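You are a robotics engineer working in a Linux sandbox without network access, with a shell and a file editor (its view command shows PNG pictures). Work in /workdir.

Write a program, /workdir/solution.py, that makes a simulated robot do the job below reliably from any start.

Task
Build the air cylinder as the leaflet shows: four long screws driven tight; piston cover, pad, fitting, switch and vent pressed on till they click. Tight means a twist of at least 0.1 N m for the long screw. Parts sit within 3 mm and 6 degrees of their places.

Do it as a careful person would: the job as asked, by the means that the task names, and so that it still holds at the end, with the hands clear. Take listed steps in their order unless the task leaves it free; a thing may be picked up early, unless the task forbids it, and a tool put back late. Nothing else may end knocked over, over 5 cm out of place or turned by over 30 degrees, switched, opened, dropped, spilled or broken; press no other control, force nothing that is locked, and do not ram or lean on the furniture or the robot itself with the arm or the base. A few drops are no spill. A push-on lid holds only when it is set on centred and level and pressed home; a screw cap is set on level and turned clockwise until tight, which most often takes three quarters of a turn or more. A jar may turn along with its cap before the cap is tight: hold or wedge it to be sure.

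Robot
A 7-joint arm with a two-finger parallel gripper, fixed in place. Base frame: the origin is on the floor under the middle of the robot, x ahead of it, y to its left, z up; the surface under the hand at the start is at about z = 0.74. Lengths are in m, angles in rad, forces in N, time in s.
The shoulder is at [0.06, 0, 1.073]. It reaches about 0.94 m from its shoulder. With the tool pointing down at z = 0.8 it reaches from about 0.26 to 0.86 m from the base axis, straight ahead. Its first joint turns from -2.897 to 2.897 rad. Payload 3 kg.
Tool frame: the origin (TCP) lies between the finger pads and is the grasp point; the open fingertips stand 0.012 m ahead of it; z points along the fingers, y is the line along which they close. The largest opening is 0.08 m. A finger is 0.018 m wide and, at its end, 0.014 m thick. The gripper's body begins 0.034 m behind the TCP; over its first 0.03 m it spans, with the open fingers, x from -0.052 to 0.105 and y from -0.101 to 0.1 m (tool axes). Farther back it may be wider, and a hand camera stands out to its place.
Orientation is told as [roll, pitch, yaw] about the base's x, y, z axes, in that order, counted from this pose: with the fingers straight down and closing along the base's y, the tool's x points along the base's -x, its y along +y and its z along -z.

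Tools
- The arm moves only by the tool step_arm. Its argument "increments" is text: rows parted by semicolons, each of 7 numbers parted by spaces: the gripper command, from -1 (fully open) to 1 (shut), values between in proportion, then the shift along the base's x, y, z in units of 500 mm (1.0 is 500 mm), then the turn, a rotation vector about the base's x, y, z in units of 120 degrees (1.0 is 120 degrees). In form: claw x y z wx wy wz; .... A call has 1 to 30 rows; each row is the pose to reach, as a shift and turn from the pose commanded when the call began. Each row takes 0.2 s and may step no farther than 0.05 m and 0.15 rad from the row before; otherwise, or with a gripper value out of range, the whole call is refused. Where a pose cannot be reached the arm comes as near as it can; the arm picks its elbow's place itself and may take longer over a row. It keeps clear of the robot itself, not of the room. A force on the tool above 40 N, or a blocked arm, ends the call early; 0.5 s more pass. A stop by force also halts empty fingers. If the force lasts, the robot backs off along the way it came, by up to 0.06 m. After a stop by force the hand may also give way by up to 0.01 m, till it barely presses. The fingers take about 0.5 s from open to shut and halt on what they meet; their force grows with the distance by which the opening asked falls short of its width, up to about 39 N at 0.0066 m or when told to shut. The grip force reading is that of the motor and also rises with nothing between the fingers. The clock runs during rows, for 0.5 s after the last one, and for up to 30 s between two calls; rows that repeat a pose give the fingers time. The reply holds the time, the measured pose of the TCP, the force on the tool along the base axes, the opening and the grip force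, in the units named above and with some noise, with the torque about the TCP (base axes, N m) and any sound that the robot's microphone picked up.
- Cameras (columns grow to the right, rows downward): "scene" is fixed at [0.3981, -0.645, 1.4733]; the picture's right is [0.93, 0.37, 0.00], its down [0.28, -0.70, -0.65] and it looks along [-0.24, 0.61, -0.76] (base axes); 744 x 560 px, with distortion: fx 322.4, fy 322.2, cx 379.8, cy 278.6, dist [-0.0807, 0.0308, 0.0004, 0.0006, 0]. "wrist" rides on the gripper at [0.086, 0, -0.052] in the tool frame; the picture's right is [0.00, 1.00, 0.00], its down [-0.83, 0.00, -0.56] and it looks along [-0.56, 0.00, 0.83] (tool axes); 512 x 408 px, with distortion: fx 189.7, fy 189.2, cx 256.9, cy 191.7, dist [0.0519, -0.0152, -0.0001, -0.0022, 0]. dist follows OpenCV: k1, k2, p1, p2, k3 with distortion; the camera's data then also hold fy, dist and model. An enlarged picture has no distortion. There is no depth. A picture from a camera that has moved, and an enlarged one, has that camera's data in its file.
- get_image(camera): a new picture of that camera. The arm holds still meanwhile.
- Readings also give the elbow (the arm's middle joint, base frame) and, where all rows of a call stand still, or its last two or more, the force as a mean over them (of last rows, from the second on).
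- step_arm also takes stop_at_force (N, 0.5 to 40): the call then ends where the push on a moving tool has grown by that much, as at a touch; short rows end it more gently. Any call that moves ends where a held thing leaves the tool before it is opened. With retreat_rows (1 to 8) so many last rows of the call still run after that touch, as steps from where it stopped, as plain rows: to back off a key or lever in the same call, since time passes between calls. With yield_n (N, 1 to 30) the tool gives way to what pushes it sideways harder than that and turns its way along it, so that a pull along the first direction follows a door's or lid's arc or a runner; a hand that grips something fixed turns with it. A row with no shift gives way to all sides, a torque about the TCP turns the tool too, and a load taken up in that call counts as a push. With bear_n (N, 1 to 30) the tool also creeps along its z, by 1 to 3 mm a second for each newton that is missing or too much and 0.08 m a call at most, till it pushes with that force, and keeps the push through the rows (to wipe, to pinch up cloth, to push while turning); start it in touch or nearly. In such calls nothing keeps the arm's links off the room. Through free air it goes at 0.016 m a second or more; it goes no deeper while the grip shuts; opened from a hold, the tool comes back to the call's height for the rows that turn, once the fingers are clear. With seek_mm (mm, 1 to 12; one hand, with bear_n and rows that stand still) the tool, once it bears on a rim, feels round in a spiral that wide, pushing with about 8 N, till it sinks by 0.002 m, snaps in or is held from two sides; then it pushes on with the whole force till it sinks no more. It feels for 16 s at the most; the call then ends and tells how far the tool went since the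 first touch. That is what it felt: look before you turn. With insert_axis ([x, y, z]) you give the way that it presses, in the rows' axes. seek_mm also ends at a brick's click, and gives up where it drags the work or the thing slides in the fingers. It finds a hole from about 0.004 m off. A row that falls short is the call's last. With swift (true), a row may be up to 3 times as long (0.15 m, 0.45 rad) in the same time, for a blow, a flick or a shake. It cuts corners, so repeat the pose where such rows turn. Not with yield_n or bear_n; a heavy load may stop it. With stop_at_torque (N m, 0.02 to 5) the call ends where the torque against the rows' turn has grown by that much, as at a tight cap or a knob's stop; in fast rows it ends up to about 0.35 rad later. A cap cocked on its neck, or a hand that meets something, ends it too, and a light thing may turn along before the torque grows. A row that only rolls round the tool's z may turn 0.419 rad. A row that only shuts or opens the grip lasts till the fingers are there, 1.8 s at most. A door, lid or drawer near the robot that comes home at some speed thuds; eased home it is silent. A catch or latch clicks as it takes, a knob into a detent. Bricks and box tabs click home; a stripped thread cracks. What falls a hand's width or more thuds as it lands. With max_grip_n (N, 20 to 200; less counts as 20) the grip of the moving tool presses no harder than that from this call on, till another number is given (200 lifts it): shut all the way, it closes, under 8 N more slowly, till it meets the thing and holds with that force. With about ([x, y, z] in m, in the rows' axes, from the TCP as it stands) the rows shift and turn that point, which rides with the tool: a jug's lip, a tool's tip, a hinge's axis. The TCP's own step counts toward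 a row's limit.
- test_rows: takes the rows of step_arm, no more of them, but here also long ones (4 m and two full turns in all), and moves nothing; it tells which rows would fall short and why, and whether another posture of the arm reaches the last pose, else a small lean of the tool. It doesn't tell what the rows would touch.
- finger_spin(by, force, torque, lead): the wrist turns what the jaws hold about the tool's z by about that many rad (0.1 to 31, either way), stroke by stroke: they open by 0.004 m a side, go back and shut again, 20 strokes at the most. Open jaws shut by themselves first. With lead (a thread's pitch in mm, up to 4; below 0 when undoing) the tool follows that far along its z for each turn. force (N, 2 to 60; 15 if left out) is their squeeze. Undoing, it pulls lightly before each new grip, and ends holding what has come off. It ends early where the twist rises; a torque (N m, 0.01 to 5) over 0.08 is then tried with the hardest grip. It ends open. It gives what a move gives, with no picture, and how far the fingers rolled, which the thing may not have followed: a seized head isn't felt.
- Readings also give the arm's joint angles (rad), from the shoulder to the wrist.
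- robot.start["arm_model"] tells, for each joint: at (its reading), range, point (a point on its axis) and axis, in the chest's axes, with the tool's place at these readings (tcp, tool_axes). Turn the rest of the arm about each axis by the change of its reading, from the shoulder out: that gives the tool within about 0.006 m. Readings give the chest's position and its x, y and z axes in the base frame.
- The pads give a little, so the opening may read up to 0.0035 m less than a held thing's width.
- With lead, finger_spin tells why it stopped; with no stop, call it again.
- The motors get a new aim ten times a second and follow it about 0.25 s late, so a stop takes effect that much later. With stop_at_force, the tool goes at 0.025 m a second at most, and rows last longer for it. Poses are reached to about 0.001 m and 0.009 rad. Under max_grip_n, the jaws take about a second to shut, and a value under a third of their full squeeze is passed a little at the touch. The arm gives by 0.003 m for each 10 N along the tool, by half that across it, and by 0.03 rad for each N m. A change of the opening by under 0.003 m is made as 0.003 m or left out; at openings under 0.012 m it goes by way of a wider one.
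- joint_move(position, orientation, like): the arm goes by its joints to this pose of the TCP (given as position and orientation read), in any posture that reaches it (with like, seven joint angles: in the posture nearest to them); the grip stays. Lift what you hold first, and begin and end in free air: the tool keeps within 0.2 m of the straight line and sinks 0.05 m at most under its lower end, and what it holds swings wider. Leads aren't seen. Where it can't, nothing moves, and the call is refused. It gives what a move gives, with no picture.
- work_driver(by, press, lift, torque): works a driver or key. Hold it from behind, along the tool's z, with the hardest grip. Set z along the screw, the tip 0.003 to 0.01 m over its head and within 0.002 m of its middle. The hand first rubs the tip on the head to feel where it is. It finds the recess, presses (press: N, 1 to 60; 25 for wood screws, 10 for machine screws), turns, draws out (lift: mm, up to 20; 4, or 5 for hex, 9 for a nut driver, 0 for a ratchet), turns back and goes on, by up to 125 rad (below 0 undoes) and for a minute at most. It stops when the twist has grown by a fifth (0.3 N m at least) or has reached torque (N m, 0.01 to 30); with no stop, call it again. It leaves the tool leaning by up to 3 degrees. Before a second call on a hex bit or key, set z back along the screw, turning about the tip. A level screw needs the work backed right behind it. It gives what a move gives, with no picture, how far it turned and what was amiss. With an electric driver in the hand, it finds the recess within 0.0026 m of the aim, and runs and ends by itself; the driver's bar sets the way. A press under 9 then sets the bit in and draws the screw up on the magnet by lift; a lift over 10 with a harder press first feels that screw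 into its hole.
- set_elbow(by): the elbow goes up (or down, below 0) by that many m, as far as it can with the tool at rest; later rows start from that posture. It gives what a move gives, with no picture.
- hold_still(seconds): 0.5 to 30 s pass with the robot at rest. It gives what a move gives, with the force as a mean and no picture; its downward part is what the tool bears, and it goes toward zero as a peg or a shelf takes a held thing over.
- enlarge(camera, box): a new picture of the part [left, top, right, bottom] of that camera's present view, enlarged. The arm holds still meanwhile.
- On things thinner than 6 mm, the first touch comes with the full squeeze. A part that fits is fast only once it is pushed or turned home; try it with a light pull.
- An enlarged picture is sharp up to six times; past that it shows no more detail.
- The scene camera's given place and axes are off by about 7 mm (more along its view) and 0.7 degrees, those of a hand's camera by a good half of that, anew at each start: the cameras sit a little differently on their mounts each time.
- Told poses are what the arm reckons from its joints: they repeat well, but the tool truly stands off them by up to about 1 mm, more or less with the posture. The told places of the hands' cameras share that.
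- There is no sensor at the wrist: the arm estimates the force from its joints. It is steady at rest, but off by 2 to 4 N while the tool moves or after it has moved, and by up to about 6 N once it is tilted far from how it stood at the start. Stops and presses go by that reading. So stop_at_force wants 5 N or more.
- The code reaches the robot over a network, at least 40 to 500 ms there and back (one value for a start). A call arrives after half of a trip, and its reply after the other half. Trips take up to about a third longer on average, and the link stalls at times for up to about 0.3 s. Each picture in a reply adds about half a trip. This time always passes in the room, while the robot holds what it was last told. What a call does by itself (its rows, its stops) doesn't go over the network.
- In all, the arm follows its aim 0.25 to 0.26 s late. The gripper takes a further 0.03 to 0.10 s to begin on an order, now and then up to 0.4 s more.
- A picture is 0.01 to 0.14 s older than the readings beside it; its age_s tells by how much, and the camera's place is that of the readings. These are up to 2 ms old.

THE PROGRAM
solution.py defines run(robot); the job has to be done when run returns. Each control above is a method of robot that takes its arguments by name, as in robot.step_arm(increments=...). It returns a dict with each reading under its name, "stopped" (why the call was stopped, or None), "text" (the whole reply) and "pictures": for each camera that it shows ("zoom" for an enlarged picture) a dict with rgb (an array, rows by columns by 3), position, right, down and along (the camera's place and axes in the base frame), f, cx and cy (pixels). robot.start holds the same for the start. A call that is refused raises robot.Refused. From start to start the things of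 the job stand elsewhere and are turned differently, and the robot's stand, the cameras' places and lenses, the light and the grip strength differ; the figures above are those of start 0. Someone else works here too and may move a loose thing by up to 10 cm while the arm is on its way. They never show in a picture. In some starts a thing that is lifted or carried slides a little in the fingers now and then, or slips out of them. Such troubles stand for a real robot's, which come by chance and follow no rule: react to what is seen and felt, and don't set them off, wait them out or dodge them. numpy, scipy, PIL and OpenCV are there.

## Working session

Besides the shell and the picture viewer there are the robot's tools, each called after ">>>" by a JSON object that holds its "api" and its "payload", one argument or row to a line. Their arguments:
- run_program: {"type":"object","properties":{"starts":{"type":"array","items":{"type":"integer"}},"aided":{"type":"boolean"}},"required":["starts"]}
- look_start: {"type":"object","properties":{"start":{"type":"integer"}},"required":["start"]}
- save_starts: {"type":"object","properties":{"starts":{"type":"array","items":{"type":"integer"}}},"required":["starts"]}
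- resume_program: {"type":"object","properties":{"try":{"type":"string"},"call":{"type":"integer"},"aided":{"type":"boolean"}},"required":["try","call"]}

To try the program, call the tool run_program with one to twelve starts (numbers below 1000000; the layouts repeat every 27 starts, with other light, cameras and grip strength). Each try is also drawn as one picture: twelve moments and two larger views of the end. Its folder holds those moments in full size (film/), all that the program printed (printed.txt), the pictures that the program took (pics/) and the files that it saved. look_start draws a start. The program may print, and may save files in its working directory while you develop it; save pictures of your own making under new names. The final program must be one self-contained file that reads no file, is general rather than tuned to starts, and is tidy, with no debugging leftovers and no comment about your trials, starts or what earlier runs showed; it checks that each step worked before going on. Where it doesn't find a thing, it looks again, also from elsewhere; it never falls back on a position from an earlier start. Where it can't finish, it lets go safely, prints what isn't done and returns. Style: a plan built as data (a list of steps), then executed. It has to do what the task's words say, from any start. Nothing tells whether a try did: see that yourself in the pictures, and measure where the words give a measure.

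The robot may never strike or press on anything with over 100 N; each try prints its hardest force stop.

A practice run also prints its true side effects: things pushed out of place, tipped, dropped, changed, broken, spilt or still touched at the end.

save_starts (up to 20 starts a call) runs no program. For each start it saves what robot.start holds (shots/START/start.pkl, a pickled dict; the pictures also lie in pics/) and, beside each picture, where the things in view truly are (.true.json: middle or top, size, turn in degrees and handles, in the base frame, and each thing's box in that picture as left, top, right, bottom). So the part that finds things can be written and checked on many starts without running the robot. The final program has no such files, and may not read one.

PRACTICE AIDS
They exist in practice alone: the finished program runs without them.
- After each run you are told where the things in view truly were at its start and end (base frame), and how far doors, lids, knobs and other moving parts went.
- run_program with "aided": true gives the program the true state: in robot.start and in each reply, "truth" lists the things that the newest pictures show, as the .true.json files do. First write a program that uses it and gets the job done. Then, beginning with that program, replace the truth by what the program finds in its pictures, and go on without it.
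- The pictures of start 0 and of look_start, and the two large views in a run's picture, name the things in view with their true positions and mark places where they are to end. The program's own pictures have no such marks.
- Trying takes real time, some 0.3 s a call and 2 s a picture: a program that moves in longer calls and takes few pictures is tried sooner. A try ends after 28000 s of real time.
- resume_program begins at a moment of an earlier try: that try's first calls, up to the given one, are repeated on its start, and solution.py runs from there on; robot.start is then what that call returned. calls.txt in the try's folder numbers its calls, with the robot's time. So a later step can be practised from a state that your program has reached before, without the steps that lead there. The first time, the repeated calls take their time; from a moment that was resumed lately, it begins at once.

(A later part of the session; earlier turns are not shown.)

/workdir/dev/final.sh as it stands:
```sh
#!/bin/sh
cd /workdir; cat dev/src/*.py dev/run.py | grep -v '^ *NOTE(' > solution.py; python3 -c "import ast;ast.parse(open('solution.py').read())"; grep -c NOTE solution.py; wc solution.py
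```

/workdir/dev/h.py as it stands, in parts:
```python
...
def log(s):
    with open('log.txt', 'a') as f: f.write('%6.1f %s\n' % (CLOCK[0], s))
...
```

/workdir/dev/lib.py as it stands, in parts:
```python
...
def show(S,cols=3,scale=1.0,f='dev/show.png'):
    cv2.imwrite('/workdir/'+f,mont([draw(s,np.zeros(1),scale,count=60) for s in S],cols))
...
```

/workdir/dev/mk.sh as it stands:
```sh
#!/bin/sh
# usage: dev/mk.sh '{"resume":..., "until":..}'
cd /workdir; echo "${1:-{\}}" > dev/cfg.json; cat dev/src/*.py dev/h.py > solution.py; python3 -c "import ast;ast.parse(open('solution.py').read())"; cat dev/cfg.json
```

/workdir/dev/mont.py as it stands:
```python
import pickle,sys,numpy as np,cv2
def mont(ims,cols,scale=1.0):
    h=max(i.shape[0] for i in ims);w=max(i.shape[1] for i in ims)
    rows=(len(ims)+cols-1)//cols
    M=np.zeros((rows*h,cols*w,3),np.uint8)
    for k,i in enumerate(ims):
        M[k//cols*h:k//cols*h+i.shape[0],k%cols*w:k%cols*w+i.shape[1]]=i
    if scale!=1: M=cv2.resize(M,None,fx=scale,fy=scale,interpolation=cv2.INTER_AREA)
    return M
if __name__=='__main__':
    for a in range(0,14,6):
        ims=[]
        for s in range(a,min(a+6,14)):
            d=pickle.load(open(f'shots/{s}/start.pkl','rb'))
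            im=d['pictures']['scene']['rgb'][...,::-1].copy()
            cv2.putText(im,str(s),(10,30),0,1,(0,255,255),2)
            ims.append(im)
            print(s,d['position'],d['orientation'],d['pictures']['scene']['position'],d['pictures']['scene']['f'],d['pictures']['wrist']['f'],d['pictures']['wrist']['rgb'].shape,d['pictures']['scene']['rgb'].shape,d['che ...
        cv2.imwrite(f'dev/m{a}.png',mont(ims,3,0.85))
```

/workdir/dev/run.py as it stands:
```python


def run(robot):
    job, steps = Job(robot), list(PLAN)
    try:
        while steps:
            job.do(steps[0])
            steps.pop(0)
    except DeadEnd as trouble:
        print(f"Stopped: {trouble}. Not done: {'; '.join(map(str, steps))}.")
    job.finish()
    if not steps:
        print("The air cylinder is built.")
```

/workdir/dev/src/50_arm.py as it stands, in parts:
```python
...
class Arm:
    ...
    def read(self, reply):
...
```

```bash
cd /workdir; cut -c1-190 runs/036_start185/log.txt | head -50; awk '/^--- 26[0-9] |^--- 27[0-9] /{p=1} /^--- 280 /{p=0} p' runs/036_start185/replies.txt | grep -v 'elbow\|chest\|joints allow\|joint angles' | tr '\n' ' ' | sed 's/--- /\n/g' | sed 's/position=\[[^]]*\] orientation=\[[^]]*\] like=\[[^]]*\]//' | cut -c1-330
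```

```text
   0.0 == STATE 16 call 260 real 437: put the front cap in its place
   0.0 rehearsed front cap cost=[1.18 0.06]
   0.0 plan front cap cost=[1.18 0.06] fall=1.49 tilt=[25.00 25.00]
 451.6   confirm front cap score=0.36 shift=[0.13 -0.03 -0.01]
 454.1   confirm front cap score=0.44 shift=[0.48 0.07 0.08] #1
 459.8 grip front cap short=0.56 opening=57.80 width=57.60
 463.9    joint_move: stopped=the held thing left the tool; the commanded pose is now the  F=[-1.70 3.80 -1.80] heard=thud
 463.9 TROUBLE the front cap has gone astray 
 466.5    joint_move: stopped=None F=[-0.70 -1.20 1.70] heard=thud
1238.8 Traceback (most recent call last):
  File "solution.py", line 2644, in run
    job.do(step)
    ~~~~~~^^^^^^
  File "solution.py", line 2554, in do
    return step.run(self)
           ~~~~~~~~^^^^^^
  File "solution.py", line 2305, in run
    job.surveyor.built.append(self.put(job, self.seat(job)))
                              ~~~~~~~~^^^^^^^^^^^^^^^^^^^^^
  File "solution.py", line 2314, in put
    job.find(self.kind)
    ~~~~~~~~^^^^^^^^^^^
  File "solution.py", line 2494, in find
    raise DeadEnd(f"the {kind.name} is not to be seen")
<run_path>.DeadEnd: the front cap is not to be seen


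261 joint_move  clock: 451.6 position: [0.3753, 0.2674, 0.9544] orientation: [0.004, 0.44, -1.098] ft_force: [-1.3, -1.1, 3.9] moment: [0.22, -0.15, -0.09] gripper_width: 0.0554 grip_force: 0.1 stops so far: 1, the hardest at 40 N 
262 enlarge camera=wrist box=[157, 106, 349, 259] 2.69 times; it has an f, cx and cy of its own 
263 step_arm  clock: 454.1 position: [0.3752, 0.2691, 0.8051] orientation: [0.0, 0.433, -1.094] ft_force: [-1.0, 0.3, 4.0] moment: [-0.06, -0.23, -0.05] gripper_width: 0.0716 grip_force: 0.0 stops so far: 1, the hardest at 40 N 
264 enlarge camera=wrist box=[164, 143, 341, 284] 2.92 times; it has an f, cx and cy of its own 
265 step_arm  clock: 456.6 position: [0.3765, 0.2689, 0.782] orientation: [0.002, 0.436, -1.098] ft_force: [-1.5, -0.3, 3.5] moment: [0.14, -0.07, 0.02] gripper_width: 0.0716 grip_force: 0.1 stops so far: 1, the hardest at 40 N 
266 step_arm stop_at_force=8 clock: 458.1 position: [0.3765, 0.2692, 0.7653] orientation: [0.0, 0.436, -1.099] ft_force: [-1.4, -0.6, 3.8] moment: [0.09, -0.26, -0.16] gripper_width: 0.0716 grip_force: 0.0 stops so far: 1, the hardest at 40 N 
267 step_arm  clock: 459.8 position: [0.3762, 0.2695, 0.7654] orientation: [-0.003, 0.438, -1.101] ft_force: [-1.7, -0.3, 2.8] mean force: [-1.68, -0.43, 3.12] moment: [0.06, -0.33, -0.16] gripper_width: 0.0578 grip_force: 33.8 stops so far: 1, the hardest at 40 N 
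268 step_arm  clock: 462.1 position: [0.3757, 0.2681, 0.9649] orientation: [-0.004, 0.436, -1.101] ft_force: [-1.9, -0.6, 0.3] moment: [0.14, -0.36, -0.12] gripper_width: 0.0578 grip_force: 34.1 stops so far: 1, the hardest at 40 N 
269 joint_move  clock: 463.9 position: [0.3913, 0.3396, 0.9788] orientation: [-0.016, 0.437, -0.505] ft_force: [-1.7, 3.8, -1.8] moment: [-0.2, -0.03, 0.21] gripper_width: 0.0 grip_force: 26.7 heard: thud stops so far: 1, the hardest at 40 N stopped: the held thing left the tool; the commanded pose is now the measured one 
270 joint_move  clock: 466.5 position: [0.4987, 0.3241, 1.073] orientation: [0.262, 0.34, 0.883] ft_force: [-0.7, -1.2, 1.7] moment: [0.21, -0.14, 0.07] gripper_width: 0.0 grip_force: 26.8 heard: thud stops so far: 1, the hardest at 40 N 
271 enlarge camera=wrist box=[97, 10, 386, 241] 1.82 times; it has an f, cx and cy of its own 
272 joint_move  clock: 468.6 position: [0.3792, 0.4414, 1.0747] orientation: [-0.26, 0.346, 0.707] ft_force: [0.6, -1.0, -0.5] moment: [0.36, 0.12, -0.13] gripper_width: 0.0 grip_force: 26.2 stops so far: 1, the hardest at 40 N 
273 enlarge camera=wrist box=[128, 13, 415, 241] 1.83 times; it has an f, cx and cy of its own 
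274 joint_move  clock: 484.0 position: [0.2094, 0.4792, 0.993] orientation: [0.255, 0.342, 1.491] ft_force: [-0.3, -1.3, 1.6] moment: [0.42, -0.23, 0.02] gripper_width: 0.0 grip_force: 26.3 stops so far: 1, the hardest at 40 N 
275 enlarge camera=wrist box=[133, 41, 364, 224] 2.26 times; it has an f, cx and cy of its own 
276 joint_move  clock: 486.1 position: [0.0847, 0.5013, 0.995] orientation: [-0.263, 0.34, 1.307] ft_force: [1.4, -1.8, 0.5] moment: [0.45, 0.23, -0.1] gripper_width: 0.0 grip_force: 26.4 stops so far: 1, the hardest at 40 N 
277 enlarge camera=wrist box=[151, 40, 382, 224] 2.25 times; it has an f, cx and cy of its own 
278 joint_move  clock: 496.7 position: [0.6789, 0.1328, 0.9931] orientation: [0.262, 0.344, 0.405] ft_force: [-0.5, -0.3, 2.7] moment: [0.3, -0.13, -0.09] gripper_width: 0.0 grip_force: 26.3 stops so far: 1, the hardest at 40 N 
279 enlarge camera=wrist box=[132, 41, 362, 224] 2.27 times; it has an f, cx and cy of its own 
```

View /workdir/runs/036_start185/film.png

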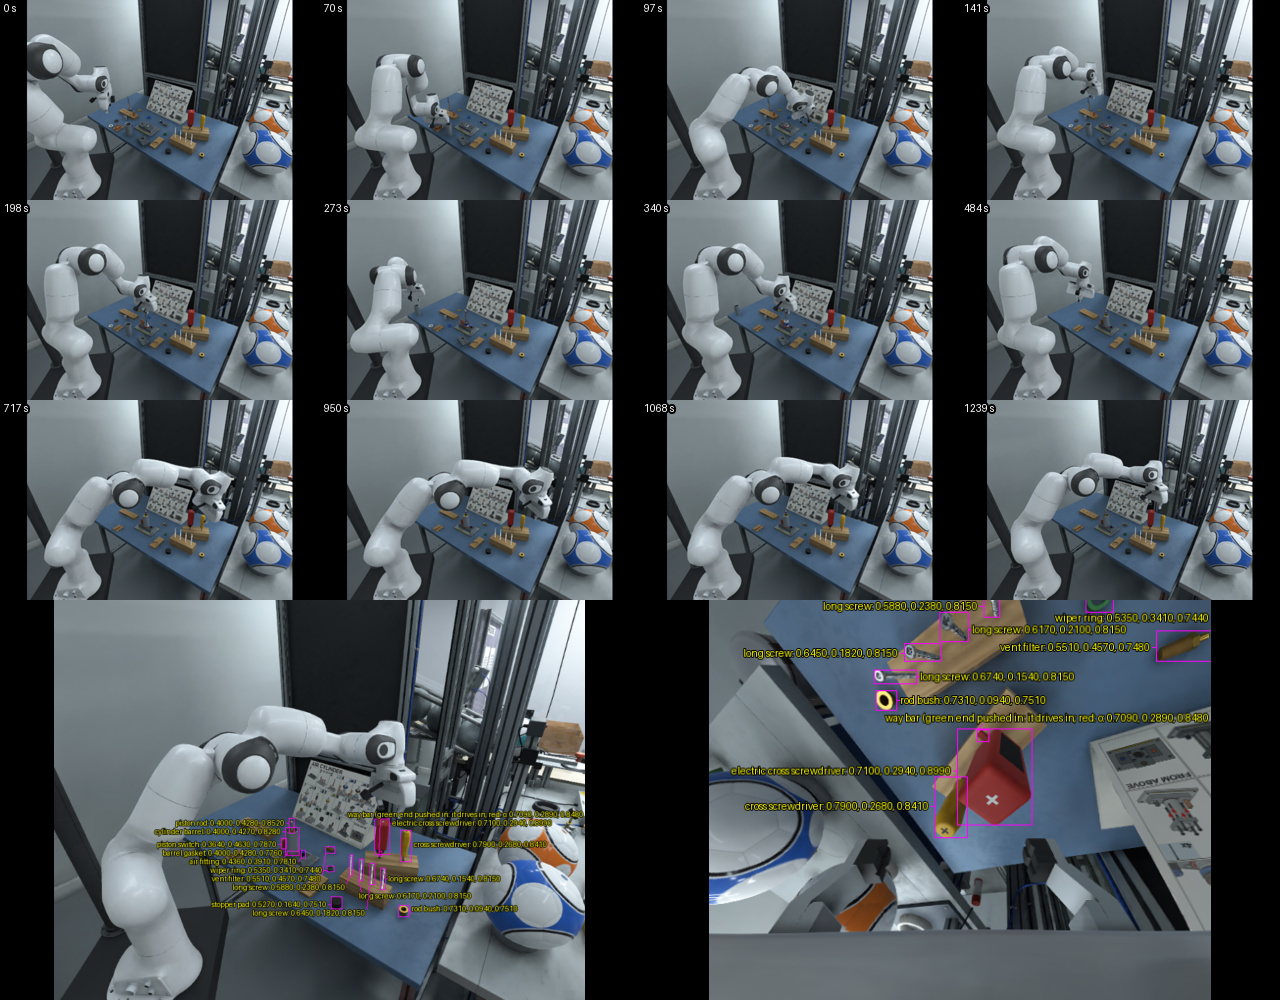

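```bash
cd /workdir; for r in runs/03[0-4]*; do [ -f $r/log.txt ] || continue; python3 - $r <<'E'
import sys,re
r=sys.argv[1]; L=open(r+'/log.txt').read().split('\n'); out=[]; last=None
for i,l in enumerate(L):
    m=re.search(r'^ *([\d.]+) grip (.*) short',l)
    if m: last=(float(m[1]),m[2])
    if 'left the tool' in l:
        t=float(l.split()[0]); nxt=[x for x in L[i+1:i+8] if 'found '+last[1] in x]
        out.append('%s +%.1fs %s %s'%(last[1],t-last[0],'jm' if 'joint_move' in l else 'step',(nxt[0].split('score=')[1][:40]+' after %.0fs'%(float(nxt[0].split()[0])-t)) if nxt else '???'))
done=any('STATE 33' in l or ': end' in l for l in L)
print(r[5:],'END' if done else '-',len([l for l in L if ' grip ' in l]),out)
E
done; grep -n "passed its limit" runs/03[0-4]*/log.txt | cut -c1-120
```

```text
030_start30 END 24 []
030_start54 END 22 []
031_start30 END 1 []
032_start125 END 24 ['spring +2.1s step 0.38 at=[516.15 654.02 759.72] after 13s', 'spring +2.5s step 0.28 at=[399.37 665.18 751.86] after 13s']
032_start31 - 19 []
032_start59 END 22 []
032_start63 END 22 []
032_start69 - 16 []
032_start97 - 5 []
033_start137 END 23 []
033_start139 - 18 []
033_start142 END 21 []
033_start145 END 22 []
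033_start147 END 24 []
033_start149 - 3 ['gasket +6.0s step ???']
033_start150 END 21 []
033_start151 END 24 []
033_start153 - 8 ['barrel +7.1s step 0.42 at=[410.93 626.31 789.85] after 5s']
033_start154 - 18 []
033_start156 - 19 ['switch +1.7s step 0.46 at=[432.58 383.14 775.11] after 6s']
033_start157 - 8 []
034_start139 END 23 []
034_start149 END 21 []
034_start153 END 24 ['barrel +1.7s step 0.40 at=[448.11 264.12 790.26] after 7s', 'barrel +1.7s step 0.39 at=[448.56 261.88 790.18] after 6s']
034_start157 - 16 []
034_start163 END 21 []
034_start168 END 22 []
034_start170 END 21 []
034_start173 END 24 ['bumper +4.2s jm 0.34 at=[172.56 576.35 752.95] after 5s']
034_start175 END 24 ['rod +1.6s step 0.52 at=[130.02 533.56 818.80] after 4s']
034_start185 - 16 ['front cap +4.3s jm 0.54 at=[330.77 316.27 752.41] after 5s', 'front cap +1.6s step 0.50 at=[328.87 315.82 754.02] after 6s', 'front cap +38.2s jm 0.23 at=[677.22 211.57 787.35] after 92s']
034_start186 END 21 []
034_start187 END 23 ['piston cover +4.6s jm 0.37 at=[350.11 452.03 744.11] after 5s']
runs/032_start31/log.txt:59: 140.7    step_arm: stopped=stopped in row 15: the force on the tool passed its limit at F=[
runs/032_start59/log.txt:46:  68.3    step_arm: stopped=stopped in row 3: the force on the tool passed its limit at  F=[
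runs/032_start59/log.txt:85: 107.6    step_arm: stopped=stopped in row 17: the force on the tool passed its limit at F=[
runs/034_start185/log.txt:108: 171.8    step_arm: stopped=stopped in row 1: the force on the tool passed its limit at  F
runs/034_start186/log.txt:48: 100.2    step_arm: stopped=stopped in row 4: the force on the tool passed its limit at  F=
```

```bash
cd /workdir; ls runs/036_start185/film runs/036_start185/pics | head -30; python3 - <<'E'
import glob,cv2,sys
sys.path.insert(0,'dev')
from mont import mont
F=sorted(glob.glob('runs/036_start185/pics/*_zoom.png'))
print(F[:8])
cv2.imwrite('dev/show.png',mont([cv2.imread(f) for f in F[:6]],3))
E
```

```text
runs/036_start185/film:
00_0s.png
01_70s.png
02_97s.png
03_141s.png
04_198s.png
05_273s.png
06_340s.png
07_484s.png
08_717s.png
09_950s.png
10_1068s.png
11_1239s.png

runs/036_start185/pics:
298_zoom.json
298_zoom.png
300_zoom.json
300_zoom.png
302_zoom.json
302_zoom.png
309_zoom.json
309_zoom.png
311_zoom.json
311_zoom.png
314_zoom.json
314_zoom.png
316_zoom.json
316_zoom.png
318_zoom.json
['runs/036_start185/pics/298_zoom.png', 'runs/036_start185/pics/300_zoom.png', 'runs/036_start185/pics/302_zoom.png', 'runs/036_start185/pics/309_zoom.png', 'runs/036_start185/pics/311_zoom.png', 'runs/036_start185/pics/314_zoom.png', 'runs/036_start185/pics/316_zoom.png', 'runs/036_start185/pics/318_zoom.png']
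```

View /workdir/dev/show.png

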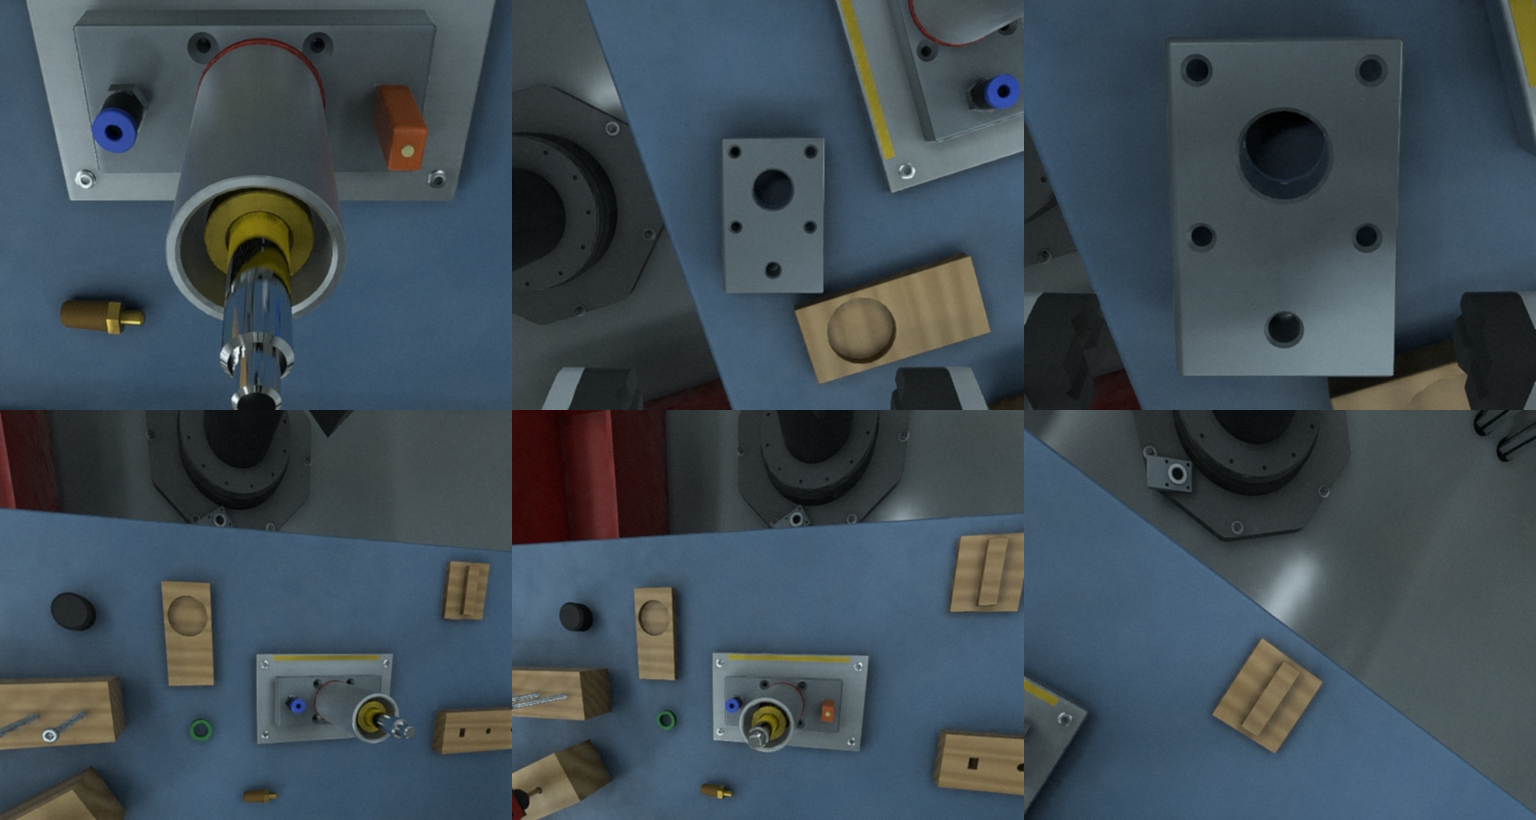

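```bash
cd /workdir; sed -n 96,118p runs/034_start185/log.txt | cut -c1-200; n=$(grep -n "passed its limit" runs/034_start185/replies.txt | head -1 | cut -d: -f1); sed -n "$((n-82)),$((n+40))p" runs/034_start185/replies.txt | grep -v 'elbow\|chest\|joints allow\|joint angles' | tr '\n' ' ' | sed 's/--- /\n/g' | sed 's/position=\[[^]]*\] orientation=\[[^]]*\] like=\[[^]]*\]//' | cut -c1-330
```

```text
 148.3 grip switch short=0.71 opening=11.60 width=12.00
 154.3   holds fits=[0.40 0.38 0.38 0.41 0.40 0.40]
 154.3 aim support=0.41 moved=[-3.17 0.36 2.30] turned=2.97 shift=[-0.17 0.17 -0.41] #10
 156.2   holds fits=[0.36 0.53 0.52 0.50 0.46 0.47]
 156.2 aim support=0.53 moved=[-3.11 0.35 2.29] turned=2.97 shift=[-0.00 0.07 -0.14] #11
 159.4 lowered short=0.76 fall=2.74 force=[2.10 2.40 2.50]
 162.4 locate switch score=0.43 off=[-0.12 0.80 0.26] lean=0.59 yaw=-0.68 shift=[-0.25 -0.15 -0.18] #12
 162.4 == STATE 6 call 88 real 464: press the switch on till it clicks
 168.8    step_arm: stopped=stopped in row 4: the force on the tool changed by as much a F=[-1.80 -1.20 3.60] 
 168.8 touch height=0.69 fall=0.00 force=[-1.80 -1.20 3.60]
 169.8 pressing z=87.50 force=[-2.30 -2.40 10.00]
 170.7 pressing z=87.40 force=[-3.00 -3.30 15.90]
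 171.8    step_arm: stopped=stopped in row 1: the force on the tool passed its limit at  F=[0.00 -0.70 2.60] heard=snap
 173.4 == STATE 7 call 96 real 474: put the rod in its place
 173.4 rehearsed rod cost=[0.06 0.01]
 173.4 plan rod cost=[0.06 0.01] fall=0.00 tilt=[-0.00 0.00]
 177.7   confirm bumper score=0.41 shift=[0.44 -0.48 0.01]
 177.7   confirm rod score=0.47 shift=[0.30 -0.30 0.00]
 179.7   confirm rod score=0.48 shift=[-0.10 0.10 0.45] #13
 184.9 grip rod short=-0.16 opening=15.60 width=16.00
 192.7   holds fits=[0.55 0.53 0.51 0.44 0.30 0.45]
 192.7 aim support=0.55 moved=[-0.02 0.25 0.44] turned=0.16 shift=[0.10 -0.08 -0.57] #14
 195.0   holds fits=[0.50 0.50 0.48 0.45 0.39 0.45]

90 joint_move  clock: 165.6 position: [0.3645, 0.4612, 0.9517] orientation: [0.002, 0.0, 1.047] ft_force: [-1.2, -1.4, 1.4] moment: [0.47, -0.21, -0.06] gripper_width: 0.0 grip_force: 26.5 
91 step_arm  clock: 167.1 position: [0.3639, 0.4629, 0.8394] orientation: [0.002, 0.0, 1.046] ft_force: [0.4, -1.2, 1.7] moment: [0.33, -0.08, 0.0] gripper_width: 0.0 grip_force: 26.4 
92 step_arm stop_at_force=12 clock: 168.8 position: [0.3641, 0.4631, 0.8276] orientation: [0.002, 0.0, 1.046] ft_force: [-1.8, -1.2, 3.6] moment: [0.26, -0.34, 0.1] gripper_width: 0.0 grip_force: 26.7 stopped in row 4: the force on the tool changed by as much as was asked; the commanded pose now lies on the row's line, as far al
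93 step_arm  clock: 169.8 position: [0.3643, 0.4634, 0.8275] orientation: [0.002, 0.0, 1.046] ft_force: [-2.3, -2.4, 10.0] moment: [0.21, -0.29, 0.12] gripper_width: 0.0 grip_force: 26.4 
94 step_arm  clock: 170.7 position: [0.3647, 0.4637, 0.8274] orientation: [0.002, -0.002, 1.046] ft_force: [-3.0, -3.3, 15.9] moment: [0.08, -0.29, 0.07] gripper_width: 0.0 grip_force: 26.2 
95 step_arm  clock: 171.8 position: [0.3645, 0.4639, 0.8262] orientation: [0.002, 0.0, 1.046] ft_force: [0.0, -0.7, 2.6] moment: [0.14, -0.16, -0.01] gripper_width: 0.0 grip_force: 0.1 heard: snap stops so far: 1, the hardest at 40 N stopped in row 1: the force on the tool passed its limit at 40 N (the readings are from after th
96 step_arm  clock: 173.4 position: [0.365, 0.4635, 0.8867] orientation: [0.002, 0.0, 1.046] ft_force: [-1.3, -0.7, 1.3] moment: [0.37, -0.19, -0.03] gripper_width: 0.0 grip_force: 0.1 stops so far: 1, the hardest at 40 N 
97 step_arm  clock: 174.7 position: [0.3647, 0.4647, 0.9522] orientation: [0.002, -0.002, 1.046] ft_force: [-2.2, -2.3, 1.0] moment: [0.53, -0.09, 0.09] gripper_width: 0.0299 grip_force: 0.1 stops so far: 1, the hardest at 40 N 
98 joint_move  clock: 177.7 position: [0.2425, 0.7539, 0.9943] orientation: [-0.005, 0.003, 1.33] ft_force: [-1.2, -1.4, 1.5] moment: [0.31, -0.28, -0.04] gripper_width: 0.0299 grip_force: 0.0 
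```

```bash
cd /workdir; dev/final.sh; awk 'length>120' solution.py; cp solution.py dev/final_v1.py; dev/mk.sh '{}'
```

```text
0
  2563  15615 127709 solution.py
        rests = [shifted(rest, -flat(apply(rest, kind.shape.centre))) for rest in rests + list(kind.tumbles) * thing.tumbled
                    options.append((next(costs) + bool(side) + 2 * abs(tilt) + self.planner.wryness(tool), tool, opening))
            ways = [self.way_out(other, scene) for other in near if gaps[other] < other.skin[:, 2].max() - BENCH_Z + 0.015]
{}
```

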